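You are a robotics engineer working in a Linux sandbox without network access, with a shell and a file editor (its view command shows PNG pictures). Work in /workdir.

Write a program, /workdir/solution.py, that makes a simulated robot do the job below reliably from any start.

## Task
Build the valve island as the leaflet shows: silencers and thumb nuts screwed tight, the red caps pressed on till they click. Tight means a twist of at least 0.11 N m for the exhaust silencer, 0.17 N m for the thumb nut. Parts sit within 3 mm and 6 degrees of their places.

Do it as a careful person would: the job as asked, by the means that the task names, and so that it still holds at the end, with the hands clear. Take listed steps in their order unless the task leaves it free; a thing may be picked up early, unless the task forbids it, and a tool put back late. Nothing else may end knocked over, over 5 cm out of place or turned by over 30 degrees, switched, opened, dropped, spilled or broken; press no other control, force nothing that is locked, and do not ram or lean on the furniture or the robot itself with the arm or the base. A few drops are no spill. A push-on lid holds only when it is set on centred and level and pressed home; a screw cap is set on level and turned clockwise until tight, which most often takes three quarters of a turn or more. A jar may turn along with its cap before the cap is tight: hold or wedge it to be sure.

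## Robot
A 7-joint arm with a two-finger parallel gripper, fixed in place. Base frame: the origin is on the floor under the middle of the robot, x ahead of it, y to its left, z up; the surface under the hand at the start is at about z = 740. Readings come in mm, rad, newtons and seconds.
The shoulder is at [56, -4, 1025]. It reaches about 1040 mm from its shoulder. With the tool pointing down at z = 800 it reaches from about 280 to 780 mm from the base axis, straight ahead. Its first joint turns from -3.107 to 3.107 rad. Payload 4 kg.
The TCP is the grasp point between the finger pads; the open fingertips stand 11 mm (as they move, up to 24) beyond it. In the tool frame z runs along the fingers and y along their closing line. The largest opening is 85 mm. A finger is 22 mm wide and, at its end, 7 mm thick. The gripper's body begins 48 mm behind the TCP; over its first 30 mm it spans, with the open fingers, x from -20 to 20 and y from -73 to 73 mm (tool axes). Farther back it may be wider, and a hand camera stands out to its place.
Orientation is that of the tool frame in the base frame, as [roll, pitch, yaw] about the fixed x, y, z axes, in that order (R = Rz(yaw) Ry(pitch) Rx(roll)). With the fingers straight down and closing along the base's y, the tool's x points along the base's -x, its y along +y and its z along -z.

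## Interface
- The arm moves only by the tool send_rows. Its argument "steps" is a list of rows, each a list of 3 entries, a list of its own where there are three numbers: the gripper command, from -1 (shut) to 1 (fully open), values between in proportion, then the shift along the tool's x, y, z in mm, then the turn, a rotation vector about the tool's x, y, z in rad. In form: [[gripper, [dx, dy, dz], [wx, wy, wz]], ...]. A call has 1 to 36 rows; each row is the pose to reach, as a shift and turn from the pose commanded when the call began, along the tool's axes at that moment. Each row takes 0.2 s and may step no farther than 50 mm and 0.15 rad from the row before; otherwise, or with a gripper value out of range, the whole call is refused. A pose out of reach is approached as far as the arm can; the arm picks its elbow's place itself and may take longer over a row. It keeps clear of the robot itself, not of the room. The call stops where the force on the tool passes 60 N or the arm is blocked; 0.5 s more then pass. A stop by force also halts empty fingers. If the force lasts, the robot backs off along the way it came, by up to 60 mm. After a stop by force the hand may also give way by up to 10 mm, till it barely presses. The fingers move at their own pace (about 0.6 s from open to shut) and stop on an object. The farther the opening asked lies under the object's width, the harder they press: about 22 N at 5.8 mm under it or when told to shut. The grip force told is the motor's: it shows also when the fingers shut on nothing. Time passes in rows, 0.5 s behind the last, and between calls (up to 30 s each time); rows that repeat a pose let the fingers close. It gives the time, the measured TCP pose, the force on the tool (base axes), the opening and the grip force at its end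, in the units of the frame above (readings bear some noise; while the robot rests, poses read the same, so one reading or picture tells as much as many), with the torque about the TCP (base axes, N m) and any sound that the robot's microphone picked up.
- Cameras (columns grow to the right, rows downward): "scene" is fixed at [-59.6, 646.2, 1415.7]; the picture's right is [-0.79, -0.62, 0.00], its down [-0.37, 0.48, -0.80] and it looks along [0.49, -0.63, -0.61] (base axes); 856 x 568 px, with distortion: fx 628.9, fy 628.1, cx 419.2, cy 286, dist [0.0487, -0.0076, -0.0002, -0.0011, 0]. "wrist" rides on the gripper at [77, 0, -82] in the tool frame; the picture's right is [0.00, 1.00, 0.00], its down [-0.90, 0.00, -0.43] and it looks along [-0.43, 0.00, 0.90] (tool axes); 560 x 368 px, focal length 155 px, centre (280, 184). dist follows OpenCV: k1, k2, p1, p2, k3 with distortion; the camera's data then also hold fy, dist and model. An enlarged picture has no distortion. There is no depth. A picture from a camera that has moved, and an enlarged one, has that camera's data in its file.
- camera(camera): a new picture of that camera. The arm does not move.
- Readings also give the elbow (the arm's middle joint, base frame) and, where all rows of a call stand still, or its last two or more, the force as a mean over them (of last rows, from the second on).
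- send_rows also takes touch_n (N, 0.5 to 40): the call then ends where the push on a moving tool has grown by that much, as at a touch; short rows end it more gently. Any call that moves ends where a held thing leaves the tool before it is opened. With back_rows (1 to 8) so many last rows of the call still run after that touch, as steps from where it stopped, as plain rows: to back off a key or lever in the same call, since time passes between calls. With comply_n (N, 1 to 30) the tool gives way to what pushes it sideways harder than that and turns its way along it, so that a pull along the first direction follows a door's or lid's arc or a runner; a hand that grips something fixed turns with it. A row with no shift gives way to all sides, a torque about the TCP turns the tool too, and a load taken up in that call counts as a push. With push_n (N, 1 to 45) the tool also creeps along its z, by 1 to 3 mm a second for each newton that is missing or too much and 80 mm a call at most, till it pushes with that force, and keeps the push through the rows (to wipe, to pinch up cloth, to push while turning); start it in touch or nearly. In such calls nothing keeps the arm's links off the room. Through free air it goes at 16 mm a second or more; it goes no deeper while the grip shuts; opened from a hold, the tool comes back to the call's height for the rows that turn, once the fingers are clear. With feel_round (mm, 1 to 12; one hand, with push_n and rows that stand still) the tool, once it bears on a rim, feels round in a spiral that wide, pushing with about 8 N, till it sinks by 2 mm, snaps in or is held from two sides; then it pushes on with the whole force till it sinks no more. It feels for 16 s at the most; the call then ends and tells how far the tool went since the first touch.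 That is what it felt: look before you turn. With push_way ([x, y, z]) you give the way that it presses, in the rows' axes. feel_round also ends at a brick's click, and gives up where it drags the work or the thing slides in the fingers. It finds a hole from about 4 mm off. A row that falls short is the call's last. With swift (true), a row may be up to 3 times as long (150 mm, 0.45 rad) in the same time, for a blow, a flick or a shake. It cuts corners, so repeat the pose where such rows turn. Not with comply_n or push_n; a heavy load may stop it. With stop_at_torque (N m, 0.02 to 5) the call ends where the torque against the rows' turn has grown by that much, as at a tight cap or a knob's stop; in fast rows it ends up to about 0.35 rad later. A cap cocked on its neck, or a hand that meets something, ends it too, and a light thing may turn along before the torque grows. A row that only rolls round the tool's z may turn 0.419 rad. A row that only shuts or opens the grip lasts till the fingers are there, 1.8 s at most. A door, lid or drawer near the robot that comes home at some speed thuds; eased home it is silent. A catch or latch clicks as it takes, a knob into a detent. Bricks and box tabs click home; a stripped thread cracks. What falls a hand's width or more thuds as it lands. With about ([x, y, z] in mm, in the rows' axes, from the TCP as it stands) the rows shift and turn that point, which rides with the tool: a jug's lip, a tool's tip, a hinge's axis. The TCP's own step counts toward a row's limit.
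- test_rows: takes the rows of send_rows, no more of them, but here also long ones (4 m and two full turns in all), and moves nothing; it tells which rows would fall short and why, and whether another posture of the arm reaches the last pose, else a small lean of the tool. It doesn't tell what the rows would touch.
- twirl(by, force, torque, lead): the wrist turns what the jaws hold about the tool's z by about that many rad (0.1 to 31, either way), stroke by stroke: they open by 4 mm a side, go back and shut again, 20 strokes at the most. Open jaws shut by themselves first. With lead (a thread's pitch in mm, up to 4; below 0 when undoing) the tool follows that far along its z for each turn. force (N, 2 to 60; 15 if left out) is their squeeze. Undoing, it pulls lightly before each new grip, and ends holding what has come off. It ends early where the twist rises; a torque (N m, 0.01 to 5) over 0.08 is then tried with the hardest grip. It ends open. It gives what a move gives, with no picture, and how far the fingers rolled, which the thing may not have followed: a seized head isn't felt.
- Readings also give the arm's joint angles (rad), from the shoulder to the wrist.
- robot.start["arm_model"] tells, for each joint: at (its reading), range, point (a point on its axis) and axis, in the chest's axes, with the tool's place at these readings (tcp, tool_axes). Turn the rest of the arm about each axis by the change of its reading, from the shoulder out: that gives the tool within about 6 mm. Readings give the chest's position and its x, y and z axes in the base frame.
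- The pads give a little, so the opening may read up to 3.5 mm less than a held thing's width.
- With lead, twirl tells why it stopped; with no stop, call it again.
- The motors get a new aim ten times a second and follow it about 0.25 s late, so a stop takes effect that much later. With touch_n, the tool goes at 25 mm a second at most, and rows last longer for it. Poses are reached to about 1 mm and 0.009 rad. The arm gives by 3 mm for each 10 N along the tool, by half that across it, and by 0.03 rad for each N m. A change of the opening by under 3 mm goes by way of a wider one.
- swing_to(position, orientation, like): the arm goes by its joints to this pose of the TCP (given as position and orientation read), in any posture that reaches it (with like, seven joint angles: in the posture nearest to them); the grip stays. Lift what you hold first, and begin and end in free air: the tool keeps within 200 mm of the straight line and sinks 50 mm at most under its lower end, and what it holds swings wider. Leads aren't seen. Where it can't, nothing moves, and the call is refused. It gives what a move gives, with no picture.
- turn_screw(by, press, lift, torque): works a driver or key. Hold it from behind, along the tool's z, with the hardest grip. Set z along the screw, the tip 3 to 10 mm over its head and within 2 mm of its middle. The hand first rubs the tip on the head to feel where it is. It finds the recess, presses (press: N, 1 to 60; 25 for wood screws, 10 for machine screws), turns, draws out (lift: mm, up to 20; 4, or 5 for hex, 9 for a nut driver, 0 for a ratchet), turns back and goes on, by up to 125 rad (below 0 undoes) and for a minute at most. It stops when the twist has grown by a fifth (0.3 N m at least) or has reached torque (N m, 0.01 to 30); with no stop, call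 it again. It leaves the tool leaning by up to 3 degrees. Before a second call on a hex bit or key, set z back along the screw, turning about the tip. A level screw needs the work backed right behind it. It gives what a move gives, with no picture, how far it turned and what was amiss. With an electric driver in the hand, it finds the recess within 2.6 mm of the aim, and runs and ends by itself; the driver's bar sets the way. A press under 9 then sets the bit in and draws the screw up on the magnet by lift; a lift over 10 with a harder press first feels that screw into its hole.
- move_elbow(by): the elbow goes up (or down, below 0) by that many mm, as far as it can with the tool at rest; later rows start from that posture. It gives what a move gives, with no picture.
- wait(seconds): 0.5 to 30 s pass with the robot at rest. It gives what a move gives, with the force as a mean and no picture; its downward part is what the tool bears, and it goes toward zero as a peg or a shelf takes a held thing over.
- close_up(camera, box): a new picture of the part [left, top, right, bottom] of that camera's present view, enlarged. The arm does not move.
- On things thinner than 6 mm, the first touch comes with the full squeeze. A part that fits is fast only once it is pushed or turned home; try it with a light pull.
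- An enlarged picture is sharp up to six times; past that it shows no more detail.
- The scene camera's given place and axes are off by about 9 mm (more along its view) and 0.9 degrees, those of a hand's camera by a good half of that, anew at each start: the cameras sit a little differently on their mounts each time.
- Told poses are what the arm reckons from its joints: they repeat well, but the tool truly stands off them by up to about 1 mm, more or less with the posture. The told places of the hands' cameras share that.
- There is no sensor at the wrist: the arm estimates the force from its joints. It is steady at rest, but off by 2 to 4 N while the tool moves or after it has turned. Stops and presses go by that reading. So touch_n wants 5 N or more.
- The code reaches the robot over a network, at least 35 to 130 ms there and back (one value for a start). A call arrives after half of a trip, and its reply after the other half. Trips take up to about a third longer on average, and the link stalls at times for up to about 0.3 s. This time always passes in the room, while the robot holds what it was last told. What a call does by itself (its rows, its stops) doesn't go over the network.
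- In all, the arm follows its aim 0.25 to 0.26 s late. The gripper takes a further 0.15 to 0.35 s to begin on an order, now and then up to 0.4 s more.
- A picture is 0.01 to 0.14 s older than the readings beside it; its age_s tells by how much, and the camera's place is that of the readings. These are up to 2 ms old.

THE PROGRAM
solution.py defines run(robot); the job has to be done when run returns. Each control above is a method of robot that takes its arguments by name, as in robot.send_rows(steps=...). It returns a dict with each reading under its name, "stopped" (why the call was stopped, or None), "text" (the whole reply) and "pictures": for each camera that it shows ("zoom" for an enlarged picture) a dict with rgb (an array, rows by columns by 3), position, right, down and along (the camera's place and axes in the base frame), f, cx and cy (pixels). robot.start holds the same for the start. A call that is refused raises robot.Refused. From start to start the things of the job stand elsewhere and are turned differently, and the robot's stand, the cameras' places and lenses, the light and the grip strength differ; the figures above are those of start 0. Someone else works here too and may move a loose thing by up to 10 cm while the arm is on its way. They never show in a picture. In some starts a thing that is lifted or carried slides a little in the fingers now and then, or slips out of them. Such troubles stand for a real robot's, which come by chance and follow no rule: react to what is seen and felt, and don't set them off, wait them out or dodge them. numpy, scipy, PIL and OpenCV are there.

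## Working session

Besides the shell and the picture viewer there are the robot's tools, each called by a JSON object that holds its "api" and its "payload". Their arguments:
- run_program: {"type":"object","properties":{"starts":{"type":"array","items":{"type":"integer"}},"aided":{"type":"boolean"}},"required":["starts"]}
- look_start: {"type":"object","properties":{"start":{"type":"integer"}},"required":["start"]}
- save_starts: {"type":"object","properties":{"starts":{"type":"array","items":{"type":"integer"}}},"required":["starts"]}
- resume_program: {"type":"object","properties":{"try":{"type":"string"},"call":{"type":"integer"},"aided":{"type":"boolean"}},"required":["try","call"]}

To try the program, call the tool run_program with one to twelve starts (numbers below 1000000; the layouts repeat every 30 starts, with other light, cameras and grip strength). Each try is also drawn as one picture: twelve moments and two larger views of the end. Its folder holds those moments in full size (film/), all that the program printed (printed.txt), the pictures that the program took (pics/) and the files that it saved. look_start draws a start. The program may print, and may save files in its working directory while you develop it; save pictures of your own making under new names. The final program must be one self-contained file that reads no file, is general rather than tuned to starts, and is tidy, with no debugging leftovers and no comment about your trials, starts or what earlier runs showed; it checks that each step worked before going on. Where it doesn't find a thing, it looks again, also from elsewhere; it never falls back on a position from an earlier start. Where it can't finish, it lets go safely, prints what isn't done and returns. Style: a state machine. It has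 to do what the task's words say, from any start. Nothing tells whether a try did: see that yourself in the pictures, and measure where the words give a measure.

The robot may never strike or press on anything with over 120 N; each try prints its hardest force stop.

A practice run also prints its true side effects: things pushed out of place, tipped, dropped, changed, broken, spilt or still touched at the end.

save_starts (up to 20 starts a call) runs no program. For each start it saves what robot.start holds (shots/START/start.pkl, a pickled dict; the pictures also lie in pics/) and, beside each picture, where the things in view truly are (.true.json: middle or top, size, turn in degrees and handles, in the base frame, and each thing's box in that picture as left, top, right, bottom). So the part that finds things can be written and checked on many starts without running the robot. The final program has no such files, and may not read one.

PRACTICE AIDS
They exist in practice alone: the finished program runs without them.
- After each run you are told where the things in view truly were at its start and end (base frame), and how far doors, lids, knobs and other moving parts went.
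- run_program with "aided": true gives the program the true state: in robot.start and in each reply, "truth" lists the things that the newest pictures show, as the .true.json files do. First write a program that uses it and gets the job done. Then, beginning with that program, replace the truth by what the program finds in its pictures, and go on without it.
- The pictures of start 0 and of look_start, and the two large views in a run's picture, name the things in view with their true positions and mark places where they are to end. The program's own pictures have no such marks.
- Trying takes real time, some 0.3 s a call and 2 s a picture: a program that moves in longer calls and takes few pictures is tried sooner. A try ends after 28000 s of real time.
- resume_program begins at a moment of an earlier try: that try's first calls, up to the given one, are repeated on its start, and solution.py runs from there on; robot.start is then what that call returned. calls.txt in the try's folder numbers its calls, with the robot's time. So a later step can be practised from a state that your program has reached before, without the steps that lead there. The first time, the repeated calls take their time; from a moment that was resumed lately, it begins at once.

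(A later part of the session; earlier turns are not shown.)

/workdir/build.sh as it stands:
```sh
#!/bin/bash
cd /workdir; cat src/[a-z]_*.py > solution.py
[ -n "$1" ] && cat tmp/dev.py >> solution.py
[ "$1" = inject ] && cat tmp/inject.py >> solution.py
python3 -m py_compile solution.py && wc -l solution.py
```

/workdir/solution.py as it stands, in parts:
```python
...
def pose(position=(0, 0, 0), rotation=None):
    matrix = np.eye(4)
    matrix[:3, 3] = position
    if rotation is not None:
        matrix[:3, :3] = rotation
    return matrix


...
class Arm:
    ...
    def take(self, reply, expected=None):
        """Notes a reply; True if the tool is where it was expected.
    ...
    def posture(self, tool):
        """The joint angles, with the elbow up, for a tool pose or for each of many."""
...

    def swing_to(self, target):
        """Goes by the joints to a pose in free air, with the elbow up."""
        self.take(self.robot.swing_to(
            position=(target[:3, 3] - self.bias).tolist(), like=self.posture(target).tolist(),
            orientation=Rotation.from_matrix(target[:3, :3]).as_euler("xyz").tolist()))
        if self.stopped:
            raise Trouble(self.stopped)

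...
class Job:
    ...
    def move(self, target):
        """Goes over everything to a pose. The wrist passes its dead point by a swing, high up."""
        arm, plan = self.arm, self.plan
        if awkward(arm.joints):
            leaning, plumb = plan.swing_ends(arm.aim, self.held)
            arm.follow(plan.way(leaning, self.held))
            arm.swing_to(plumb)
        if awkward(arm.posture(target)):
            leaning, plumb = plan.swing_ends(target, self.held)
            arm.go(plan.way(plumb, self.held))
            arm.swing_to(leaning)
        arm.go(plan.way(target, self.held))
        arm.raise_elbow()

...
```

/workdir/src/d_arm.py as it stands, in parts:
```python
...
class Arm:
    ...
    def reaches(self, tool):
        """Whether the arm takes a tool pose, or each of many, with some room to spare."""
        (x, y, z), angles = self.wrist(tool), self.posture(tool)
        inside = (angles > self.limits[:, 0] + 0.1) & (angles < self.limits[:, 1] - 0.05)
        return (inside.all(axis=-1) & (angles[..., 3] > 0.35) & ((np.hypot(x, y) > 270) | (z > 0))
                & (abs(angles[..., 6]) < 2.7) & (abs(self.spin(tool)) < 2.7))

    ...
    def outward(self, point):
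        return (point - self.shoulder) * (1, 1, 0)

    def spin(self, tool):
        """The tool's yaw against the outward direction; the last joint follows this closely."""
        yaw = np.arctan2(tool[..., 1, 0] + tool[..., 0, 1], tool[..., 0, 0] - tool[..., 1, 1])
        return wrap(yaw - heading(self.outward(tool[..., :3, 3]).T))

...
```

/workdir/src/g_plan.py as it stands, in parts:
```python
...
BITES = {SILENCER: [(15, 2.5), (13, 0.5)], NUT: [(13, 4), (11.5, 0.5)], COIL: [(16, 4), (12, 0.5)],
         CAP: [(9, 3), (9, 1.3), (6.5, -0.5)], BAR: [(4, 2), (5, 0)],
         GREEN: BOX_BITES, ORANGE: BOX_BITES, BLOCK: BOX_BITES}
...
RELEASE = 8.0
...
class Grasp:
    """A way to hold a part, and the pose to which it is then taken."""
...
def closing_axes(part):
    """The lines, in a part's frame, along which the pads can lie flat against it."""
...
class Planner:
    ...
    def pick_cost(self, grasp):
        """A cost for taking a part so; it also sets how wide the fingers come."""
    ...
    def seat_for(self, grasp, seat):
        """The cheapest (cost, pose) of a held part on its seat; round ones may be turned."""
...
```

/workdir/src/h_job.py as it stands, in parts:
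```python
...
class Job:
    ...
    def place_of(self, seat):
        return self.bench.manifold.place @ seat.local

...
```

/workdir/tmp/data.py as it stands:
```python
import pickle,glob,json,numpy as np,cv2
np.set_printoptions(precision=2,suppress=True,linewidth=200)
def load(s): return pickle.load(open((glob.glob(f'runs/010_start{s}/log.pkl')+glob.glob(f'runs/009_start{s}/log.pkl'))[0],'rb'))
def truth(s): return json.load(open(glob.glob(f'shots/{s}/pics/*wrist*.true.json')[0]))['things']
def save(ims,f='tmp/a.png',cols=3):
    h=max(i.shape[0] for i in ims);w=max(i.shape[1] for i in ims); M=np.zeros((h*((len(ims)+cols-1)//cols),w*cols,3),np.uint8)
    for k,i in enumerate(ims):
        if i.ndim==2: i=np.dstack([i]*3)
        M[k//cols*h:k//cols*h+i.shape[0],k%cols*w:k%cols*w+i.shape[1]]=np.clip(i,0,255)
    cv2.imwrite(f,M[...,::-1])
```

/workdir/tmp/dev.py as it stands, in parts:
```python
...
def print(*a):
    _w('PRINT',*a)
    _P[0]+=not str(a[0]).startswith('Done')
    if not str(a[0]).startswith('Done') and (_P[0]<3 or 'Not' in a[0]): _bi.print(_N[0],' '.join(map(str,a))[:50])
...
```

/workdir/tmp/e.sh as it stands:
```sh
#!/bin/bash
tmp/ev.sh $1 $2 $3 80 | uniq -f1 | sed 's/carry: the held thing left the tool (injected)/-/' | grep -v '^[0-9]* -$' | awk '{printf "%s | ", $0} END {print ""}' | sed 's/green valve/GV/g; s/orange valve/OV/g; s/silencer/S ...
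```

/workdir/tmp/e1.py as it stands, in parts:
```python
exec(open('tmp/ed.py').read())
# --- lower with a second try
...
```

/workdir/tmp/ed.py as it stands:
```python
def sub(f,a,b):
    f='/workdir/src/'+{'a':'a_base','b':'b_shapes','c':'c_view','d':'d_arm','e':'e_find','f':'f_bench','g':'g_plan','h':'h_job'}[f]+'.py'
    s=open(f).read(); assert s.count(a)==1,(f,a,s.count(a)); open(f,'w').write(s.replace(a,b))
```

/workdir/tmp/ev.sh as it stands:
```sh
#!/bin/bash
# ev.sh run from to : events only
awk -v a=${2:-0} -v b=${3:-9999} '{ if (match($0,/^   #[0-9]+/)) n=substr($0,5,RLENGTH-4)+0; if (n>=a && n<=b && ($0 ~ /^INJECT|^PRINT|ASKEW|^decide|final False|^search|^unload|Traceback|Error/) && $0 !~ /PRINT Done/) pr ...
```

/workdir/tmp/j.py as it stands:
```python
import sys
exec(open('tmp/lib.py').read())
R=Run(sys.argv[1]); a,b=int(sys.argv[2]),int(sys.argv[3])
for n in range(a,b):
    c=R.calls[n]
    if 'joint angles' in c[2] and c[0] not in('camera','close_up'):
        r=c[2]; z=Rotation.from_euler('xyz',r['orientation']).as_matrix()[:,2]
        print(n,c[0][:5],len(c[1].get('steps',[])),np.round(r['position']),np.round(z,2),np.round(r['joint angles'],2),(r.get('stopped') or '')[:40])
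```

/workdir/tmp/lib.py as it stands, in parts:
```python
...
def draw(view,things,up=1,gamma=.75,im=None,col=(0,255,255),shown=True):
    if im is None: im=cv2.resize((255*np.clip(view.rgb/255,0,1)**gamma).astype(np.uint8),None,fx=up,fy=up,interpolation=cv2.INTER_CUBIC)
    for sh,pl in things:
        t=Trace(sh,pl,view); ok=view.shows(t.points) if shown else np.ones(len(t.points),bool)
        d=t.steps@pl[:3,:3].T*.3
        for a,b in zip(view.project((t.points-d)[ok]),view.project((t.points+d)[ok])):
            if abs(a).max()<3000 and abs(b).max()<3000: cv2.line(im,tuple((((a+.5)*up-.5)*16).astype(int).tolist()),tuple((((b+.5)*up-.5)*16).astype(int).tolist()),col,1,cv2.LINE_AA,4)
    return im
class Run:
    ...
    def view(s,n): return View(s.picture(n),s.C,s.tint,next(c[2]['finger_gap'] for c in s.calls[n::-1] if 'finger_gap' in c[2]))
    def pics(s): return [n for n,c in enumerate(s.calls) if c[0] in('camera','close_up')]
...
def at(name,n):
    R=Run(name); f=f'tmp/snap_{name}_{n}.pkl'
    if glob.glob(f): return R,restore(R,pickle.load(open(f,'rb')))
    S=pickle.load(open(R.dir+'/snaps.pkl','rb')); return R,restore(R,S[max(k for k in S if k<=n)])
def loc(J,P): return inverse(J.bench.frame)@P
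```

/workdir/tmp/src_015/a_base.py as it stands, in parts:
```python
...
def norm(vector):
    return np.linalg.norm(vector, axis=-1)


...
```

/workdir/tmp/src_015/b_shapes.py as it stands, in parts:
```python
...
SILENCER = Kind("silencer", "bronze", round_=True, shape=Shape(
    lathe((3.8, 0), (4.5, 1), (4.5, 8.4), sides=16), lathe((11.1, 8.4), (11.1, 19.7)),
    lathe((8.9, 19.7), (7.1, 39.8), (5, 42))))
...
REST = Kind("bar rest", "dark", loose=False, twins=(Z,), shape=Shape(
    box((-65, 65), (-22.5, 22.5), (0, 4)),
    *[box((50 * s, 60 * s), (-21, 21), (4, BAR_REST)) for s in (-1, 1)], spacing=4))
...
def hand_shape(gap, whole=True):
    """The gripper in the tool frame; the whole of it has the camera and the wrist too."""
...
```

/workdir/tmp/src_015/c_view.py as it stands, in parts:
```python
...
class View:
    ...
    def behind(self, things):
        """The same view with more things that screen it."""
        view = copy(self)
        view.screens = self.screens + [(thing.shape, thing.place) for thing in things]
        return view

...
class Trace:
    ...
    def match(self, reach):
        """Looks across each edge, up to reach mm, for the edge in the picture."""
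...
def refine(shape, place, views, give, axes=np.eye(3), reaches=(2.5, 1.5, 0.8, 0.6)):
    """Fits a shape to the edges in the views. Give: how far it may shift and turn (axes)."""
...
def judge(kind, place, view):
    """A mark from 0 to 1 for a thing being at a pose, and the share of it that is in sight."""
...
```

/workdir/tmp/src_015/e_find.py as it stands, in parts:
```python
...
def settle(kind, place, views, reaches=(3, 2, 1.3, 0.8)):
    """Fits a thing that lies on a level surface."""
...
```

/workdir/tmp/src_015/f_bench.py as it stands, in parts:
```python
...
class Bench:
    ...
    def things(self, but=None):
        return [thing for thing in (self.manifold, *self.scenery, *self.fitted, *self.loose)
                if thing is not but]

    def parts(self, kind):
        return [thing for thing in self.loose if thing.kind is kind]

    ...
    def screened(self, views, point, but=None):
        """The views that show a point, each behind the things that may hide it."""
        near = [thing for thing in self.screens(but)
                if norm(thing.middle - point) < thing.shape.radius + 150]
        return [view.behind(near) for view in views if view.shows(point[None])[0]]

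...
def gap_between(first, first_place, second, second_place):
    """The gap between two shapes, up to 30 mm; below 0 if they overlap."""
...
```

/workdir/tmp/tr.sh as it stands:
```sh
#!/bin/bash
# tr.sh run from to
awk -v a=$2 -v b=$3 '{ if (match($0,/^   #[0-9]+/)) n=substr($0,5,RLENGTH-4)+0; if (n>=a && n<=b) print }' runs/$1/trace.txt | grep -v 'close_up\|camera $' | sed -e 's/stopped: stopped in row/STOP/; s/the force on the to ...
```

{"api": "run_program", "payload": {"starts": [1,2], "aided": true}}

```text
start 1: the program ran to its end; ended at 272 s after 103 calls; force stops 0; side effects: none; picture: runs/016_start1/film.png
truly, at the start (base frame, mm): green air valve middle [190.0, 765.0, 771.0], turned -54.0 degrees; solenoid coil middle [376.0, 573.0, 756.0], turned -47.0 degrees; green air valve middle [411.0, 326.0, 771.0], turned -159.0 degrees; solenoid coil middle [162.0, 460.0, 752.0], turned -151.0 degrees; orange air valve middle [249.0, 617.0, 775.0], turned -96.0 degrees; solenoid coil middle [335.0, 375.0, 752.0], turned -64.0 degrees; orange air valve middle [611.0, 467.0, 771.0], turned 118.0 degrees; solenoid coil middle [275.0, 818.0, 752.0], turned 70.0 degrees; blanking block middle [554.0, 196.0, 754.0], turned 161.0 degrees; clamp bar middle [750.0, 186.0, 760.0], turned -53.0 degrees; coil cap middle [293.0, 748.0, 750.0], turned -119.0 degrees; coil cap middle [321.0, 581.0, 750.0], turned 139.0 degrees; coil cap middle [111.0, 691.0, 746.0], turned -79.0 degrees; coil cap middle [37.0, 593.0, 746.0], turned -54.0 degrees; exhaust silencer middle [451.0, 284.0, 761.0], turned 67.0 degrees; thumb nut middle [723.0, 361.0, 749.0], turned 23.0 degrees
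truly, at the end (base frame, mm): green air valve middle [190.0, 765.0, 771.0], turned -54.0 degrees; solenoid coil middle [376.0, 573.0, 756.0], turned -47.0 degrees; green air valve middle [411.0, 326.0, 771.0], turned -159.0 degrees; solenoid coil middle [162.0, 460.0, 752.0], turned -151.0 degrees; orange air valve middle [249.0, 617.0, 775.0], turned -96.0 degrees; solenoid coil middle [335.0, 375.0, 752.0], turned -64.0 degrees; orange air valve middle [611.0, 467.0, 771.0], turned 118.0 degrees; solenoid coil middle [275.0, 818.0, 752.0], turned 70.0 degrees; blanking block middle [554.0, 196.0, 754.0], turned 161.0 degrees; clamp bar middle [750.0, 186.0, 760.0], turned -53.0 degrees; coil cap middle [293.0, 748.0, 750.0], turned -119.0 degrees; coil cap middle [321.0, 581.0, 750.0], turned 139.0 degrees; coil cap middle [111.0, 691.0, 746.0], turned -79.0 degrees; coil cap middle [37.0, 593.0, 746.0], turned -54.0 degrees; exhaust silencer middle [451.0, 284.0, 761.0], turned 67.0 degrees; thumb nut middle [723.0, 361.0, 749.0], turned 23.0 degrees

start 2: the program ran to its end; ended at 280 s after 111 calls; force stops 0; side effects: none; picture: runs/016_start2/film.png
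truly, at the start (base frame, mm): green air valve middle [236.0, 248.0, 771.0], turned -90.0 degrees; solenoid coil middle [456.0, 511.0, 752.0], turned 72.0 degrees; green air valve middle [235.0, 386.0, 771.0], turned 21.0 degrees; solenoid coil middle [105.0, 375.0, 752.0], turned 158.0 degrees; orange air valve middle [122.0, 563.0, 775.0], turned 137.0 degrees; solenoid coil middle [543.0, 405.0, 752.0], turned -27.0 degrees; orange air valve middle [-30.0, 604.0, 750.0], turned -24.0 degrees; solenoid coil middle [161.0, 650.0, 756.0], turned 47.0 degrees; blanking block middle [524.0, -50.0, 754.0], turned -92.0 degrees; clamp bar middle [633.0, 84.0, 760.0], turned -39.0 degrees; coil cap middle [188.0, 810.0, 746.0], turned -173.0 degrees; coil cap middle [136.0, 617.0, 750.0], turned 130.0 degrees; coil cap middle [160.0, 701.0, 750.0], turned -144.0 degrees; coil cap middle [384.0, 471.0, 746.0], turned 28.0 degrees; exhaust silencer middle [450.0, 156.0, 761.0], turned -31.0 degrees; thumb nut middle [360.0, 234.0, 749.0], turned -141.0 degrees
truly, at the end (base frame, mm): green air valve middle [236.0, 248.0, 771.0], turned -90.0 degrees; solenoid coil middle [456.0, 511.0, 752.0], turned 72.0 degrees; green air valve middle [235.0, 386.0, 771.0], turned 21.0 degrees; solenoid coil middle [105.0, 375.0, 752.0], turned 158.0 degrees; orange air valve middle [122.0, 563.0, 775.0], turned 137.0 degrees; solenoid coil middle [543.0, 405.0, 752.0], turned -27.0 degrees; orange air valve middle [-30.0, 604.0, 750.0], turned -24.0 degrees; solenoid coil middle [161.0, 650.0, 756.0], turned 47.0 degrees; blanking block middle [524.0, -50.0, 754.0], turned -92.0 degrees; clamp bar middle [633.0, 84.0, 760.0], turned -39.0 degrees; coil cap middle [188.0, 810.0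, 746.0], turned -173.0 degrees; coil cap middle [136.0, 617.0, 750.0], turned 130.0 degrees; coil cap middle [160.0, 701.0, 750.0], turned -144.0 degrees; coil cap middle [384.0, 471.0, 746.0], turned 28.0 degrees; exhaust silencer middle [450.0, 156.0, 761.0], turned -31.0 degrees; thumb nut middle [360.0, 234.0, 749.0], turned -141.0 degrees
```

```bash
cd /workdir; grep -h 'RES\|REFUS\|Trace\|Error' runs/016_start[12]/trace.txt | sed 's/, /,/g' | cut -c1-200
```

```text
RES 0 0 3 7s [0.3,0.3,-0.0,2.1,0.0,0.8,1.1] [0.4,0.3,0.1,2.1,-0.0,0.8,1.1] 
RES 1 1 7 20s [-0.6,0.6,-0.0,2.3,0.3,-0.6,-0.2] [-0.4,0.6,0.3,2.3,0.5,-0.7,-0.4] 
RES 2 0 5 15s [0.5,0.4,-0.0,2.0,0.0,0.8,-2.0] [0.3,0.4,-0.3,2.0,0.2,0.8,-2.1] 
RES 3 0 3 6s [-0.7,0.3,-0.0,2.1,0.0,0.8,-0.7] [-0.7,0.3,0.1,2.1,-0.0,0.8,-0.7] 
RES 4 1 5 17s [-0.0,0.7,-0.0,2.2,0.8,-0.9,-0.3] [0.0,0.7,0.1,2.2,0.8,-0.9,-0.3] 
RES 5 0 5 16s [0.2,0.4,-0.0,1.9,0.0,0.9,-1.4] [0.2,0.4,0.1,1.9,-0.0,0.9,-1.3] 
RES 6 0 4 6s [-0.1,0.4,0.0,1.9,-0.0,0.9,-2.1] [0.2,0.4,0.4,1.9,-0.2,0.9,-1.9] 
RES 7 1 6 17s [-1.3,0.7,-0.0,2.2,1.4,-1.0,-0.5] [-1.3,0.7,0.0,2.2,-1.7,1.0,2.6] 
RES 8 0 6 18s [0.7,0.2,-0.0,2.1,0.1,0.7,-1.9] [1.3,0.3,0.7,2.2,-0.2,0.7,-1.6] 
RES 9 0 5 11s [-0.3,0.3,0.0,2.0,-0.0,0.8,2.7] [-0.0,0.4,0.4,2.0,-0.2,0.8,2.9] 
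RES 10 1 6 19s [1.0,0.8,-0.0,1.7,1.4,1.0,-2.5] [1.0,0.8,0.1,1.7,1.4,1.0,-2.5] 
RES 11 0 3 8s [0.2,0.5,0.0,1.8,-0.0,0.9,-2.6] [0.2,0.5,0.1,1.8,-0.0,0.9,-2.6] 
RES 12 0 3 6s [-0.4,0.3,-0.0,2.0,0.0,0.8,-0.9] [-0.4,0.3,-0.1,2.0,0.0,0.8,-0.9] 
RES 13 1 6 14s [1.3,0.6,-0.0,2.0,1.5,0.8,0.7] [1.3,0.6,0.1,2.0,1.5,0.8,0.7] 
RES 14 0 3 7s [0.7,0.7,0.0,1.3,-0.0,1.1,1.2] [0.6,0.7,-0.1,1.3,0.1,1.1,1.2] 
RES 15 0 3 6s [0.3,0.2,-0.0,2.2,0.0,0.8,0.3] [0.4,0.2,0.2,2.2,-0.1,0.8,0.4] 
RES 16 1 5 14s [0.0,0.7,-0.0,2.3,1.2,-1.0,-0.2] [0.0,0.7,0.0,2.3,-1.9,1.0,3.0] 
RES 17 0 7 20s [-0.3,0.4,0.0,1.9,-0.0,0.9,-1.0] [0.1,0.5,0.6,1.9,-0.3,0.9,-0.7] 
RES 18 0 4 10s [0.2,0.7,0.0,1.4,-0.0,1.1,2.0] [0.1,0.7,-0.3,1.4,0.2,1.1,1.9] 
RES 19 1 6 19s [-0.4,0.7,-0.0,2.0,1.4,0.9,-2.5] [-0.3,0.7,0.1,2.0,1.4,0.9,-2.4] 
RES 20 0 4 9s [-0.1,0.5,0.0,1.8,-0.1,0.9,-0.1] [-0.4,0.5,-0.4,1.8,0.1,0.9,-0.3] 
RES 21 0 3 5s [-0.2,0.7,-0.0,1.3,0.0,1.1,0.1] [-0.4,0.7,-0.3,1.3,0.2,1.1,-0.1] 
RES 0 0 4 8s [-0.7,0.3,0.0,2.0,-0.0,0.8,2.6] [-1.1,0.4,-0.5,2.0,0.3,0.8,2.4] 
RES 1 1 5 13s [-1.0,0.6,-0.0,2.3,0.8,-0.8,-0.2] [-0.9,0.6,0.1,2.3,-2.3,0.9,2.9] 
RES 2 0 7 20s [-0.3,0.7,0.0,1.4,-0.1,1.1,-1.7] [-0.2,0.7,0.3,1.4,-0.3,1.1,-1.5] 
RES 3 0 3 6s [-0.8,0.7,-0.0,1.3,0.0,1.1,-0.0] [-0.8,0.7,0.0,1.3,-0.0,1.1,-0.0] 
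RES 4 1 5 13s [0.9,0.5,0.0,2.2,-1.5,-0.7,-2.5] [1.0,0.5,0.1,2.2,1.6,0.6,0.7] 
RES 5 0 6 14s [0.0,0.7,0.0,1.4,-0.0,1.1,-0.1] [0.2,0.7,0.3,1.4,-0.2,1.1,0.1] 
RES 6 0 3 7s [0.4,0.7,-0.0,1.4,0.0,1.1,1.3] [0.3,0.7,-0.2,1.4,0.1,1.1,1.2] 
RES 7 1 5 15s [0.2,0.7,-0.0,2.2,1.2,-1.1,-0.3] [0.2,0.7,-0.0,2.2,-1.9,1.1,2.8] 
RES 8 0 6 18s [-0.3,0.8,-0.0,1.1,0.0,1.2,0.3] [-0.1,0.8,0.4,1.1,-0.2,1.3,0.5] 
RES 9 0 4 6s [-0.6,0.6,-0.0,1.6,0.0,1.0,0.1] [-0.4,0.6,0.3,1.6,-0.2,1.0,0.3] 
RES 10 1 5 15s [-0.6,0.6,-0.0,2.4,0.6,-0.8,-0.1] [-0.4,0.6,0.3,2.4,-2.4,0.9,2.9] 
RES 11 0 5 16s [0.2,0.5,-0.0,1.7,0.0,0.9,-0.8] [0.4,0.5,0.3,1.7,-0.2,0.9,-0.6] 
RES 12 0 4 7s [-0.9,0.3,-0.0,2.1,0.0,0.8,-0.2] [-0.4,0.3,0.6,2.1,-0.2,0.8,0.0] 
RES 13 1 6 16s [-0.5,0.5,0.0,2.3,-0.4,-0.7,0.1] [-0.7,0.6,-0.3,2.3,2.6,0.7,-2.8] 
RES 14 0 7 21s [0.7,0.7,0.0,1.4,-0.0,1.2,-0.1] [0.5,0.7,-0.3,1.4,0.2,1.2,-0.2] 
RES 15 0 4 9s [-0.4,0.6,0.0,1.6,-0.0,1.0,2.1] [-0.7,0.6,-0.4,1.6,0.3,1.0,1.9] 
RES 16 1 5 15s [0.2,0.7,-0.0,2.2,1.3,-0.9,-0.1] [0.1,0.6,-0.0,2.2,-1.8,0.9,3.0] 
RES 17 0 7 18s [-0.6,0.8,0.0,1.2,-0.0,1.2,0.1] [-0.4,0.8,0.4,1.2,-0.3,1.2,0.3] 
RES 18 0 5 11s [0.7,0.5,0.0,1.7,-0.0,0.9,2.5] [0.4,0.5,-0.4,1.7,0.3,1.0,2.3] 
RES 19 1 5 14s [-0.0,0.6,0.0,2.1,-1.5,-0.7,-2.4] [0.0,0.6,0.1,2.1,1.6,0.7,0.7] 
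RES 20 0 6 13s [0.7,0.6,0.0,1.6,-0.1,1.1,2.2] [0.4,0.6,-0.4,1.6,0.1,1.1,2.0] 
RES 21 0 3 6s [0.1,0.6,0.0,1.5,-0.0,1.0,2.2] [-0.0,0.6,-0.2,1.5,0.2,1.0,2.1] 
```

```bash
cd /workdir; python3 tmp/j.py 016_start2 5 22; cat > tmp/p1.py <<'E'
exec(open('tmp/ed.py').read())
sub('d','''    def swing_to(self, target):
        """Goes by the joints to a pose in free air, with the elbow up."""
        self.take(self.robot.swing_to(
            position=(target[:3, 3] - self.bias).tolist(), like=self.posture(target).tolist(),''','''    def swing_to(self, target, like):
        """Goes by the joints to a pose in free air, in a posture like that for another pose."""
        self.take(self.robot.swing_to(
            position=(target[:3, 3] - self.bias).tolist(), like=self.posture(like).tolist(),''')
sub('h','arm.swing_to(plumb)','arm.swing_to(plumb, plumb)')
sub('h','arm.swing_to(leaning)','arm.swing_to(leaning, target)')
E
python3 tmp/p1.py; sed -n '/^def run(robot):$/,$p' solution.py | awk '/^def run\(robot\):$/{n++} n==3' > tmp/exp_moves.py; ./build.sh dev; cat tmp/exp_moves.py >> solution.py; head -3 tmp/exp_moves.py
```

```text
5 send_ 4 [ 326. -238.  930.] [ 0.  0. -1.] [-1.17  0.31 -0.55  1.96  0.2   0.93  2.41] 
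6 send_ 7 [ 478. -322. 1065.] [ 0.  0. -1.] [-0.86  0.56 -0.39  1.06  0.2   1.55  1.82] 
7 swing 0 [ 480. -322. 1066.] [ 0.79 -0.22 -0.57] [-1.01  0.16 -0.04  2.11 -1.5   0.56  1.94] 
8 send_ 10 [ 480. -322.  894.] [ 0.8  -0.22 -0.56] [-0.9   0.59  0.1   2.32 -2.28  0.86  2.88] 
9 send_ 2 [ 479. -321.  876.] [ 0.79 -0.23 -0.56] [-0.88  0.65  0.12  2.34 -2.33  0.9   2.94] 
10 send_ 4 [ 435. -310.  907.] [ 0.8  -0.23 -0.56] [-0.98  0.52  0.13  2.42 -2.19  0.9   2.91] 
11 send_ 8 [ 435. -310. 1065.] [ 0.8  -0.23 -0.56] [-1.04  0.08  0.04  2.2  -1.49  0.64  2.  ] 
12 swing 0 [ 435. -310. 1065.] [ 0.  0. -1.] [-0.69  0.43  0.    1.25 -0.    1.46  2.  ] 
13 send_ 20 [ 548. -194.  972.] [ 0.02  0.04 -1.  ] [-0.1   0.6   0.54  1.34 -0.36  1.3  -0.83] 
14 send_ 8 [ 569. -162.  895.] [ 0.02  0.06 -1.  ] [ 0.    0.72  0.62  1.43 -0.5   1.16 -1.35] 
15 move_ 0 [ 569. -162.  896.] [ 0.02  0.06 -1.  ] [-0.19  0.67  0.27  1.42 -0.26  1.09 -1.53] 
16 send_ 2 [ 569. -162.  874.] [ 0.02  0.06 -1.  ] [-0.19  0.69  0.27  1.45 -0.27  1.04 -1.52] 
17 send_ 4 [ 567. -165.  930.] [ 0.02  0.06 -1.  ] [-0.18  0.63  0.29  1.37 -0.25  1.17 -1.54] 
18 send_ 15 [ 442. -408.  895.] [ 0.  0. -1.] [-0.8   0.72  0.04  1.31 -0.03  1.12 -0.02] 
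19 send_ 2 [ 442. -409.  875.] [ 0. -0. -1.] [-0.8   0.74  0.04  1.34 -0.04  1.07 -0.01] 
20 send_ 4 [ 441. -409.  930.] [ 0. -0. -1.] [-0.8   0.68  0.05  1.25 -0.04  1.2  -0.01] 
21 send_ 22 [ 499.  220. 1067.] [ 0.01 -0.01 -1.  ] [ 0.08  0.52 -0.7   1.21  0.33  1.52  1.21] 
2120 solution.py
def run(robot):
    J=_J[0]=Job(_Robot(robot)); arm=J.arm
    try:
```

```bash
cd /workdir; tmp/e.sh 015_start13 170 260 1200; cat > tmp/t6.py <<'E'
exec(open('tmp/lib.py').read())
import sys
R,J=at(sys.argv[1],int(sys.argv[2])); P=J.plan; part=J.part; seat=J.place_of(J.seat)
print(part.kind.name,np.round(loc(J,part.place)[:3,3]),part.upright, 'r',norm(J.arm.outward(seat[:3,3])))
print([(t.kind.name,np.round(loc(J,t.place)[:3,3],1).tolist()) for t in J.bench.fitted])
for axis in closing_axes(part):
    if abs(axis[1])>.9:
        g=Grasp(part,axis,-Z,BITES[part.kind][0]); print('pick',P.pick_cost(g),P.seat_for(g,seat)[0])
        for tw in part.kind.twins:
            if tw[2,2]>0:
                tool=seat@tw@g.hold; h=hand_shape(round(g.width+RELEASE))
                print('  reach',J.arm.reaches(tool),np.round(J.arm.spin(tool),2),[(t.kind.name,round(gap_between(h,tool,t.shape,t.place),2)) for t in J.bench.things(part) if gap_between(h,tool,t.shape,t.place)<8])
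E
python3 tmp/t6.py 015_start13 202; python3 tmp/t6.py 015_start13 230
```

```text
184 d BLK 0.83 [440,-153,-31] | 202 d BAR 0.80 [362,48,-15] | 202 > o29 t0 [250,125,-31] up 1.0 | 218 d BAR 0.94 [250,126,-31] | 218 > o29 t0 [250,125,-31] up 1.0 | 233 d BAR 0.94 [251,125,-31] | 233 > o29 t0 [250,125,-31] up 1.0 | 248 d BAR 0.93 [250,125,-31] | 248 > o29 t0 [250,125,-31] up 1.0 | 
clamp bar [362.  48. -15.] True r 459.4838615533445
[('silencer', [-140.2, 8.4, -8.0]), ('silencer', [140.1, 7.5, -8.1]), ('green valve', [-70.2, -0.2, -0.7]), ('green valve', [35.6, -0.3, -0.9]), ('orange valve', [-34.6, 0.1, -0.6]), ('orange valve', [70.2, 0.3, -0.8]), ('blanking block', [-1.8, -0.5, 2.2])]
pick 0.0 inf
  reach True 1.51 [('blanking block', np.float64(-0.14))]
  reach True -1.63 [('blanking block', np.float64(-0.14))]
pick 0.0 inf
  reach True -1.63 [('blanking block', np.float64(-0.14))]
  reach True 1.51 [('blanking block', np.float64(-0.14))]
clamp bar [250. 126. -31.] True r 459.4838615533445
[('silencer', [-140.2, 8.4, -8.0]), ('silencer', [140.1, 7.5, -8.1]), ('green valve', [-70.2, -0.2, -0.7]), ('green valve', [35.6, -0.3, -0.9]), ('orange valve', [-34.6, 0.1, -0.6]), ('orange valve', [70.2, 0.3, -0.8]), ('blanking block', [-1.8, -0.5, 2.2])]
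pick 0.0 inf
  reach True 1.51 [('blanking block', np.float64(-0.14))]
  reach True -1.63 [('blanking block', np.float64(-0.14))]
pick inf inf
  reach True -1.63 [('blanking block', np.float64(-0.14))]
  reach True 1.51 [('blanking block', np.float64(-0.14))]
```

```bash
cd /workdir; grep -n 'blanking' runs/015_start13/trace.txt | grep 'HEIGHT\|SEAT'; echo; grep -n 'blanking' runs/015_start4/trace.txt | grep 'HEIGHT\|SEAT\|INJ\|PRINT'; echo; grep -h 'SEATED' runs/01[45]*/trace.txt | python3 -c "
import sys,re,collections,numpy as np
D=collections.defaultdict(list)
for l in sys.stdin:
    m=re.match(r'\s+SEATED (.*?) (\d) ([-\d.]+) \[(.*)\] tilt ([\d.]+)',l); D[m[1],m[2]].append((float(m[3]),*map(float,m[4].split(',')),float(m[5])))
for k,v in sorted(D.items()):
    v=np.array(v); print(k,len(v),'marks',np.sort(v[:,0]).round(2)[:14].tolist(),'med',np.median(v[:,0]))
v=np.array(D['blanking block','1']); print(v)
"
```

```text
326:  SEAT blanking block [0.14, 0.21]
331:  HEIGHT blanking block 0.8 off [0.24, 0.69]
332:  HEIGHT blanking block 0.8 off [0.24, 0.69]
334:  HEIGHT blanking block 0.8 off [0.24, 0.69]
339:  SEATED blanking block 1 0.75 [-1.75, -0.48, 2.16] tilt 1.8

324:INJECT blanking block in pocket 3 [0.0, 0.0, 112.0]
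333:  SEATED blanking block 1 0.60 [1.56, -0.11, 5.86] tilt 5.4
341:  SEATED blanking block 2 0.59 [1.49, 0.21, 1.72] tilt 0.4
342:PRINT Done: check the blanking block in pocket 3

('blanking block', '1') 15 marks [0.6, 0.71, 0.75, 0.78, 0.78, 0.78, 0.79, 0.79, 0.79, 0.79, 0.8, 0.8, 0.8, 0.8] med 0.79
('blanking block', '2') 1 marks [0.59] med 0.59
('clamp bar', '1') 11 marks [0.9, 0.9, 0.91, 0.92, 0.94, 0.94, 0.94, 0.95, 0.96, 0.96, 0.97] med 0.94
('coil', '1') 40 marks [0.34, 0.62, 0.65, 0.67, 0.67, 0.7, 0.7, 0.75, 0.75, 0.77, 0.78, 0.8, 0.84, 0.86] med 0.875
('coil', '2') 1 marks [0.36] med 0.36
('green valve', '1') 44 marks [0.19, 0.29, 0.3, 0.38, 0.39, 0.89, 0.89, 0.9, 0.9, 0.9, 0.9, 0.91, 0.91, 0.91] med 0.915
('green valve', '2') 5 marks [0.22, 0.26, 0.28, 0.31, 0.35] med 0.28
('orange valve', '1') 33 marks [0.88, 0.89, 0.89, 0.89, 0.89, 0.89, 0.89, 0.89, 0.89, 0.89, 0.9, 0.9, 0.9, 0.9] med 0.9
('red cap', '1') 38 marks [0.27, 0.28, 0.28, 0.33, 0.36, 0.9, 0.9, 0.91, 0.91, 0.92, 0.92, 0.93, 0.93, 0.93] med 0.945
('red cap', '2') 5 marks [0.29, 0.3, 0.31, 0.33, 0.33] med 0.31
('silencer', '1') 45 marks [0.06, 0.79, 0.8, 0.81, 0.82, 0.82, 0.83, 0.83, 0.83, 0.83, 0.84, 0.84, 0.85, 0.85] med 0.86
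('silencer', '2') 47 marks [0.08, 0.8, 0.81, 0.81, 0.82, 0.82, 0.82, 0.83, 0.83, 0.84, 0.84, 0.84, 0.85, 0.85] med 0.86
('thumb nut', '1') 21 marks [0.91, 0.92, 0.92, 0.93, 0.93, 0.93, 0.93, 0.94, 0.94, 0.95, 0.95, 0.95, 0.96, 0.96] med 0.95
('thumb nut', '2') 92 marks [0.88, 0.9, 0.9, 0.9, 0.91, 0.91, 0.91, 0.91, 0.91, 0.91, 0.91, 0.92, 0.92, 0.92] med 0.94
[[ 0.79  0.17  0.33 -0.39  0.6 ]
 [ 0.71  0.13  0.21 -0.7   0.3 ]
 [ 0.79  0.27 -0.16  0.46  0.4 ]
 [ 0.78 -0.09  0.45 -0.52  0.3 ]
 [ 0.78  0.15  0.23 -0.57  0.2 ]
 [ 0.78  0.28  0.39 -0.64  0.1 ]
 [ 0.8   0.1   0.85 -0.3   0.4 ]
 [ 0.79 -1.    0.6  -0.48  0.5 ]
 [ 0.79  0.15  0.34 -0.58  0.3 ]
 [ 0.75 -1.75 -0.48  2.16  1.8 ]
 [ 0.8  -0.49  0.8  -0.36  0.2 ]
 [ 0.8   0.09 -0.42 -0.46  0.2 ]
 [ 0.8  -0.18 -0.32 -0.57  0.7 ]
 [ 0.6   1.56 -0.11  5.86  5.4 ]
 [ 0.8  -0.61 -0.13 -0.02  0.4 ]]
```

```bash
cd /workdir; cat > tmp/t6.py <<'E'
exec(open('tmp/lib.py').read())
import re
for d in sorted(glob.glob('runs/01[45]*')):
    name=d[5:]; n=0; out=[]; R=None
    for l in open(d+'/trace.txt'):
        m=re.match(r'   #(\d+)',l)
        if m: n=int(m[1])
        m=re.match(r'  SEATED (blanking block|green valve) (\d) ([\d.]+)',l)
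        if m and (m[1][0]=='b' or float(m[3])<.5):
            R,J=at(name,n); f=J.seat.mount.features
            for k in [p for p in R.pics() if p<=n][-int(m[2]):]:
                v=R.view(k).behind([t for t in J.bench.fitted[:-1]])
                pl=refine(f.shape,J.place_of(J.seat),[v],(.7,.7,0,0,0,0))
                out.append((m[1][:2],m[3],np.round(judge(f,pl,v),2).tolist()))
    print(name,out)
E
python3 tmp/t6.py
```

```text
014_start0 [('bl', '0.79', [0.0, 0.0])]
014_start10 [('bl', '0.71', [0.0, 0.0])]
014_start11 [('bl', '0.79', [0.0, 0.0])]
014_start12 [('bl', '0.78', [0.0, 0.0])]
014_start2 []
014_start3 [('bl', '0.78', [0.0, 0.0])]
014_start6 [('bl', '0.78', [0.0, 0.0])]
014_start7 [('bl', '0.80', [0.0, 0.0])]
014_start8 [('bl', '0.79', [0.0, 0.0])]
014_start9 [('bl', '0.79', [0.0, 0.0])]
015_start1 [('gr', '0.38', [0.0, 1.0]), ('gr', '0.31', [0.0, 1.0]), ('gr', '0.31', [0.94, 1.0])]
015_start11 []
015_start13 [('bl', '0.75', [0.0, 0.0])]
015_start14 [('bl', '0.80', [0.0, 0.0])]
015_start15 [('gr', '0.30', [0.19, 1.0]), ('gr', '0.28', [0.2, 1.0]), ('gr', '0.28', [0.77, 1.0])]
015_start16 []
015_start17 [('bl', '0.80', [0.0, 0.0])]
015_start18 [('bl', '0.80', [0.0, 0.0])]
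015_start2 [('gr', '0.39', [1.0, 1.0]), ('gr', '0.35', [1.0, 1.0]), ('gr', '0.35', [1.0, 1.0])]
015_start4 [('bl', '0.60', [1.0, 1.0]), ('bl', '0.59', [0.0, 0.0]), ('bl', '0.59', [0.0, 0.0])]
015_start5 [('bl', '0.80', [0.0, 0.0])]
015_start8 [('gr', '0.19', [1.0, 1.0]), ('gr', '0.22', [1.0, 1.0]), ('gr', '0.22', [1.0, 1.0]), ('gr', '0.29', [0.71, 1.0]), ('gr', '0.26', [0.73, 1.0]), ('gr', '0.26', [0.18, 1.0])]
```

```bash
cd /workdir; sed -i "s/R,J=at(name,n); f=/R,J=at(name,n); J.seat=J.seats[6] if m[1][0]=='b' else J.seat; f=/; s/ or float(m\[3\])<.5//" tmp/t6.py; python3 tmp/t6.py
```

```text
014_start0 [('bl', '0.79', [0.32, 1.0])]
014_start10 [('bl', '0.71', [0.32, 0.89])]
014_start11 [('bl', '0.79', [0.2, 1.0])]
014_start12 [('bl', '0.78', [0.24, 0.98])]
014_start2 []
014_start3 [('bl', '0.78', [0.25, 1.0])]
014_start6 [('bl', '0.78', [0.26, 1.0])]
014_start7 [('bl', '0.80', [0.29, 0.94])]
014_start8 [('bl', '0.79', [0.33, 0.9])]
014_start9 [('bl', '0.79', [0.29, 1.0])]
015_start1 []
015_start11 []
015_start13 [('bl', '0.75', [0.16, 1.0])]
015_start14 [('bl', '0.80', [0.42, 0.94])]
015_start15 []
015_start16 []
015_start17 [('bl', '0.80', [0.22, 1.0])]
015_start18 [('bl', '0.80', [0.26, 1.0])]
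015_start2 []
015_start4 [('bl', '0.60', [1.0, 1.0]), ('bl', '0.59', [1.0, 1.0]), ('bl', '0.59', [1.0, 0.96])]
015_start5 [('bl', '0.80', [0.42, 1.0])]
015_start8 []
```

```bash
cd /workdir; tmp/e.sh 015_start16 0 400 2500; grep -h BENCH runs/015_start16/trace.txt | tr ';' '\n' | grep -i 'bar\|holder'; grep -l . shots/*/pics/*.true.json | head -2; python3 - <<'E'
import json,glob,numpy as np
for s in range(20):
    T={}
    for f in glob.glob(f'shots/{s}/pics/*.true.json'):
        d=json.load(open(f)); d=d if isinstance(d,list) else d.get('things',d)
        for t in d:
            if 'bar' in t['name'] or 'rest' in t['name']: T[t['name']]=t
    print(s,[(k,t.get('middle') or t.get('top'),t.get('turn'),round(float(np.hypot(*(np.array((t.get('middle') or t.get('top'))[:2])-(60,0)))))) for k,t in T.items()])
E
```

```text
34 d SIL 0.83 [165,120,-31] | 34 > o35 t7 [130,90,-31] up 1.0 | 49 d SIL 0.81 [130,91,-31] | 80 d SIL 0.81 [314,112,-31] | 80 > o35 t15 [130,90,-31] up 1.0 | 82 s | 89 d SIL(L) 0.90 [249,75,-16] | 89 > o38 t7 [130,90,-31] up 1.0 | 106 d SIL(L) 0.91 [249,74,-16] | 106 > o29 t0 [130,-125,-31] up 1.0 | 123 d SIL(L) 0.91 [249,74,-16] | 123 > o29 t0 [20,-120,-16] up -0.2 | 125 d SIL(L) 0.91 [249,75,-16] | 125 > o29 t7 [20,-120,-16] up -0.2 | 130 pick: something is in the way | 136 d SIL(L) 0.91 [249,75,-16] | 136 > o29 t7 [20,-120,-16] up -0.2 | 141 pick: something is in the way | 147 d SIL(L) 0.92 [249,75,-16] | 147 > o29 t7 [20,-120,-16] up -0.2 | 152 pick: something is in the way | 158 d SIL(L) 0.91 [249,75,-16] | 158 > o29 t7 [20,-120,-16] up -0.2 | 177 d SIL(L) 0.89 [20,-120,-16] | 177 > o35 t45 [40,-125,-31] up 1.0 | 196 d SIL 0.78 [40,-125,-31] | 224 tighten: the arm fell short | 305 Not done: SIL in port 2,GV in pocket 1,GV in pocket 4 | 
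 bar rest 1.00 [313.0, 23.0, -31.0]
 clamp bar 0.90 [313.0, 23.0, -15.0]
 holder 0.80 [267.0, -80.0, -31.0]
shots/0/pics/000_scene.true.json
shots/0/pics/000_wrist.true.jsonTraceback (most recent call last):
  File "<stdin>", line 8, in <module>
TypeError: 'NoneType' object is not subscriptable
```

```bash
cd /workdir; python3 - <<'E'
import json,glob,numpy as np
d=json.load(open('shots/0/pics/000_scene.true.json')); print(str(d)[:900])
E
tmp/tr.sh 015_start16 80 130 170 | grep -v '^   #.*move_' | head -60
```

```text
{'time_s': 0.0, 'things': [{'name': 'green air valve', 'centre': [286.0, 63.0, 771.0], 'size': [20.0, 52.0, 62.0], 'yaw': 58.0, 'tilt': 0, 'foot_top_z': [740.0, 802.0], 'box': [464, 365, 491, 406]}, {'name': 'solenoid coil', 'centre': [583.0, 130.0, 756.0], 'size': [23.0, 23.0, 25.0], 'yaw': 28.0, 'tilt': 0, 'foot_top_z': [744.0, 769.0], 'box': [295, 318, 312, 338]}, {'name': 'green air valve', 'centre': [533.0, 179.0, 775.0], 'size': [20.0, 52.0, 62.0], 'yaw': -114.0, 'tilt': 0, 'foot_top_z': [744.0, 806.0], 'box': [290, 326, 316, 374]}, {'name': 'solenoid coil', 'centre': [552.0, 409.0, 752.0], 'size': [23.0, 23.0, 25.0], 'yaw': -54.0, 'tilt': 0, 'foot_top_z': [740.0, 765.0], 'box': [153, 433, 176, 459]}, {'name': 'orange air valve', 'centre': [412.0, 207.0, 775.0], 'size': [20.0, 52.0, 62.0], 'yaw': 79.0, 'tilt': 0, 'foot_top_z': [744.0, 806.0], 'box': [330, 381, 364, 421]}, {'name': 
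decide [silencer in port 2] cpu 44 silencer 0.81 [314.0,112.0,-31.0]
  GRASP final False open 35 tilt 15 goal [130.0,90.0,-31.0] up 1.0
pick [silencer in port 2] cpu 44 silencer 0.81 [314.0,112.0,-31.0]
   #81 t225 4  [304.5,95.1,58.1] gap 35.5 F [0.1,2.2,-1.2] j3 0.13 j7 -0.01
search [silencer in port 2] cpu 45 
   #83 t230 17  [305.8,84.0,165.7] gap 35.5 F [0.4,0.5,-1.0] j3 0.40 j7 -1.84
inspect [silencer in port 2] cpu 48 silencer(L) 0.88 [250.0,74.0,-16.0]
   #86 t238 16  [218.4,31.9,108.9] gap 35.5 F [0.4,1.8,-3.0] j3 0.11 j7 0.05
   #88 t242 12  [216.3,70.3,106.9] gap 35.5 F [0.1,-0.2,-0.1] j3 0.03 j7 1.36
decide [silencer in port 2] cpu 50 silencer(L) 0.90 [249.0,75.0,-16.0]
  GRASP final False open 38 tilt 7 goal [130.0,90.0,-31.0] up 1.0
pick [silencer in port 2] cpu 51 thumb nut 0.84 [220.0,107.0,-31.0]
   #90 t246 7  [226.6,101.2,57.2] gap 38.4 F [-0.4,1.0,-1.0] j3 -0.17 j7 1.16
   #92 t247 1  [226.0,101.2,47.9] gap 38.4 F [1.7,1.6,-1.1] j3 -0.17 j7 1.16
   #93 t250 10 {'touch_n': 7} [222.0,105.3,1.3] gap 38.4 F [-0.8,0.7,0.3] j3 -0.17 j7 1.16
grip [silencer in port 2] cpu 51 
   #95 t251 1  [222.4,105.2,1.8] gap 23.9 F [-0.8,0.5,0.7] j3 -0.17 j7 1.15
  SEEMING thumb nut [-0.67,0.19,0.93] hold [0.0,-2.5,33.04]
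set_down [silencer in port 2] cpu 52 
   #97 t255 18  [129.6,87.6,32.8] gap 23.9 F [-1.3,1.0,0.4] j3 0.09 j7 -0.14
  GAUGE thumb nut [-0.65,-0.03,0.55] 0.012 mark 0.79
   #99 t257 2  [129.6,88.9,8.6] gap 23.9 F [-2.5,1.6,-0.4] j3 0.09 j7 -0.14
   #100 t259 5 {'touch_n': 7} [129.4,89.2,1.4] gap 23.9 F [1.1,-0.3,2.4] j3 0.09 j7 -0.14
   #101 t260 1  [129.8,88.8,0.4] gap 39.5 F [1.7,-0.6,1.5] j3 0.09 j7 -0.14
   #102 t261 4  [126.8,82.9,54.7] gap 39.1 F [2.0,-0.8,-0.5] j3 0.09 j7 -0.14
inspect [silencer in port 2] cpu 52 silencer(L) 0.90 [249.0,75.0,-16.0]
   #103 t263 5  [218.0,31.3,108.5] gap 39.1 F [0.5,-1.8,-0.4] j3 0.07 j7 0.03
   #105 t268 12  [215.4,70.7,107.3] gap 39.1 F [2.2,-2.1,0.8] j3 -0.00 j7 1.35
decide [silencer in port 2] cpu 54 silencer(L) 0.91 [249.0,74.0,-16.0]
  GRASP final False open 29 tilt 0 goal [130.0,-125.0,-31.0] up 1.0
pick [silencer in port 2] cpu 54 clamp bar 0.83 [313.0,23.0,-15.0]
   #107 t270 6  [312.7,22.3,65.6] gap 29.3 F [1.4,-2.8,1.7] j3 -0.24 j7 1.80
   #109 t273 1  [313.1,22.7,57.7] gap 29.3 F [2.8,-2.3,2.3] j3 -0.24 j7 1.79
   #110 t275 10 {'touch_n': 7} [312.8,22.8,11.5] gap 29.3 F [-1.6,0.2,-0.7] j3 -0.23 j7 1.78
grip [silencer in port 2] cpu 56 
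   #112 t277 1  [312.8,22.7,11.3] gap 16.0 F [-1.9,0.3,-0.7] j3 -0.23 j7 1.78
  SEEMING clamp bar [-0.11,0.09,-0.07] hold [0.23,0.0,26.53]
set_down [silencer in port 2] cpu 56 
   #114 t282 22  [129.7,-124.4,25.1] gap 16.0 F [-2.5,1.6,-2.8] j3 0.23 j7 -0.08
  GAUGE clamp bar [-0.0,0.12,0.64] 0.006 mark 0.97
   #116 t284 2  [130.5,-125.0,1.8] gap 16.0 F [-2.0,2.5,-2.3] j3 0.21 j7 -0.06
   #117 t285 5 {'touch_n': 7} [130.4,-124.2,-4.7] gap 16.0 F [0.0,-1.6,1.7] j3 0.20 j7 -0.06
   #118 t286 1  [130.5,-124.5,-6.2] gap 30.0 F [0.0,-1.3,0.2] j3 0.20 j7 -0.06
   #119 t288 4  [130.0,-124.7,49.5] gap 30.0 F [0.4,-0.1,-1.1] j3 0.23 j7 -0.09
inspect [silencer in port 2] cpu 56 silencer(L) 0.91 [249.0,74.0,-16.0]
   #120 t290 7  [218.5,31.1,107.3] gap 30.0 F [0.4,-2.3,0.3] j3 0.18 j7 0.07
   #122 t294 12  [215.5,70.0,107.1] gap 30.0 F [0.5,-2.9,2.6] j3 0.09 j7 1.36
decide [silencer in port 2] cpu 58 silencer(L) 0.91 [249.0,74.0,-16.0]
  GRASP final False open 29 tilt 0 goal [20.0,-120.0,-16.0] up -0.2
pick [silencer in port 2] cpu 58 silencer(L) 0.91 [249.0,74.0,-16.0]
   #124 t299 19  [235.9,67.0,56.9] gap 29.3 F [-0.4,-0.5,-0.4] j3 0.25 j7 -0.58
decide [silencer in port 2] cpu 58 silencer(L) 0.91 [249.0,75.0,-16.0]
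  GRASP final False open 29 tilt 7 goal [20.0,-120.0,-16.0] up -0.2
pick [silencer in port 2] cpu 58 silencer(L) 0.91 [249.0,75.0,-16.0]
   #126 t301 5  [229.4,62.7,57.0] gap 29.3 F [1.1,-0.2,-0.3] j3 0.32 j7 -0.58
   #128 t303 1  [229.4,63.4,48.9] gap 29.3 F [0.7,1.0,-0.3] j3 0.32 j7 -0.58
   #129 t306 10 {'touch_n': 7} [234.0,66.4,7.9] gap 29.3 F [-2.2,-1.6,0.8] j3 0.31 j7 -0.58 STOP 10: the force on the tool changed by as much as was ask
   #130 t307 2 {'touch_n': 7} [234.0,65.2,8.0] gap 29.3 F [-0.8,0.0,0.3] j3 0.31 j7 -0.58 STOP 2: touch
PRINT pick: something is in the way
recover [silencer in port 2] cpu 59 
```

```bash
cd /workdir; python3 - <<'E'
import json,glob,numpy as np
for s in range(20):
    T={}
    for f in glob.glob(f'shots/{s}/pics/*.true.json'):
        for t in json.load(open(f))['things']:
            if 'bar' in t['name'] or 'rest' in t['name']: T[t['name']]=t
    print(s,[(k,t.get('centre'),t.get('size'),t.get('yaw'),round(float(np.hypot(*(np.array(t['centre'][:2])-(60,0)))))) for k,t in T.items()])
E
cat > tmp/t6.py <<'E'
exec(open('tmp/lib.py').read())
R,J=at('015_start16',122)
rest=J.bench.parts(REST)[0]; ims=[]
for n in (87,121,123,127):
    v=R.view(n); vs=J.bench.screened([v],rest.middle,but=rest)
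    s=settle(REST,rest.place,vs) if vs else rest
    print(n,np.round(loc(J,rest.place)[:3,3],1),np.round(loc(J,s.place)[:3,3],1),round(s.mark,2),judge(REST,rest.place,vs[0]) if vs else '')
    im=draw(v,[(REST.shape,rest.place)]+[(t.shape,t.place) for t in J.bench.parts(SILENCER)]); ims.append(cv2.resize(draw(v,[(REST.shape,s.place)],im=im,col=(255,0,0)),(840,552)))
save(np.vstack([np.hstack(ims[:2]),np.hstack(ims[2:])]))
E
python3 tmp/t6.py
```

```text
0 [('clamp bar', [508.0, -410.0, 760.0], [224.0, 16.0, 8.0], -59.0, 607)]
1 [('clamp bar', [750.0, 186.0, 760.0], [224.0, 16.0, 8.0], -53.0, 715)]
2 [('clamp bar', [633.0, 84.0, 760.0], [224.0, 16.0, 8.0], -39.0, 579)]
3 [('clamp bar', [710.0, 49.0, 760.0], [224.0, 16.0, 8.0], -60.0, 652)]
4 [('clamp bar', [655.0, 223.0, 760.0], [224.0, 16.0, 8.0], -41.0, 635)]
5 [('clamp bar', [571.0, -426.0, 760.0], [224.0, 16.0, 8.0], -80.0, 665)]
6 [('clamp bar', [737.0, 125.0, 760.0], [224.0, 16.0, 8.0], -63.0, 688)]
7 [('clamp bar', [782.0, 119.0, 760.0], [224.0, 16.0, 8.0], -33.0, 732)]
8 [('clamp bar', [811.0, 132.0, 760.0], [224.0, 16.0, 8.0], -37.0, 763)]
9 [('clamp bar', [702.0, -285.0, 760.0], [224.0, 16.0, 8.0], -94.0, 702)]
10 [('clamp bar', [635.0, 219.0, 760.0], [224.0, 16.0, 8.0], -71.0, 615)]
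11 [('clamp bar', [668.0, -331.0, 760.0], [224.0, 16.0, 8.0], -102.0, 692)]
12 [('clamp bar', [848.0, 141.0, 760.0], [224.0, 16.0, 8.0], -20.0, 801)]
13 [('clamp bar', [664.0, 135.0, 760.0], [224.0, 16.0, 8.0], -69.0, 619)]
14 [('clamp bar', [792.0, 143.0, 760.0], [224.0, 16.0, 8.0], -78.0, 746)]
15 [('clamp bar', [700.0, 294.0, 760.0], [224.0, 16.0, 8.0], -38.0, 704)]
16 [('clamp bar', [717.0, 185.0, 760.0], [224.0, 16.0, 8.0], -57.0, 683)]
17 [('clamp bar', [672.0, 227.0, 760.0], [224.0, 16.0, 8.0], -72.0, 653)]
18 [('clamp bar', [768.0, 86.0, 760.0], [224.0, 16.0, 8.0], -48.0, 713)]
19 [('clamp bar', [594.0, -417.0, 760.0], [224.0, 16.0, 8.0], -94.0, 678)]
87 [313.2  22.6 -31. ] [313.3  23.5 -31. ] 0.24 (np.float64(0.14772645474233576), np.float64(1.0))
121 [313.2  22.6 -31. ] [314.5  23.8 -31. ] 0.27 (np.float64(0.08266249939299353), np.float64(1.0))
123 [313.2  22.6 -31. ] [313.5  24.  -31. ] 0.28 (np.float64(0.2293320561710166), np.float64(0.9649537241224144))
127 [313.2  22.6 -31. ] [311.9  24.3 -31. ] 0.25 (np.float64(0.019848405925452683), np.float64(0.5532956710017477))
```

View /workdir/tmp/a.png

```text
read_image /workdir/tmp/a.png failed: ret.returncode=1, ret.stderr=b'convert: the picture is 9x618240 pixels; each side may be at most 4096\n'
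```

```bash
cd /workdir; grep -A6 'def save' tmp/data.py; sed -i 's/^save(np.vstack(.*/cv2.imwrite("tmp\/a.png",np.vstack([np.hstack(ims[:2]),np.hstack(ims[2:])])[...,::-1])/' tmp/t6.py; python3 tmp/t6.py >/dev/null
```

```text
def save(ims,f='tmp/a.png',cols=3):
    h=max(i.shape[0] for i in ims);w=max(i.shape[1] for i in ims); M=np.zeros((h*((len(ims)+cols-1)//cols),w*cols,3),np.uint8)
    for k,i in enumerate(ims):
        if i.ndim==2: i=np.dstack([i]*3)
        M[k//cols*h:k//cols*h+i.shape[0],k%cols*w:k%cols*w+i.shape[1]]=np.clip(i,0,255)
    cv2.imwrite(f,M[...,::-1])
```

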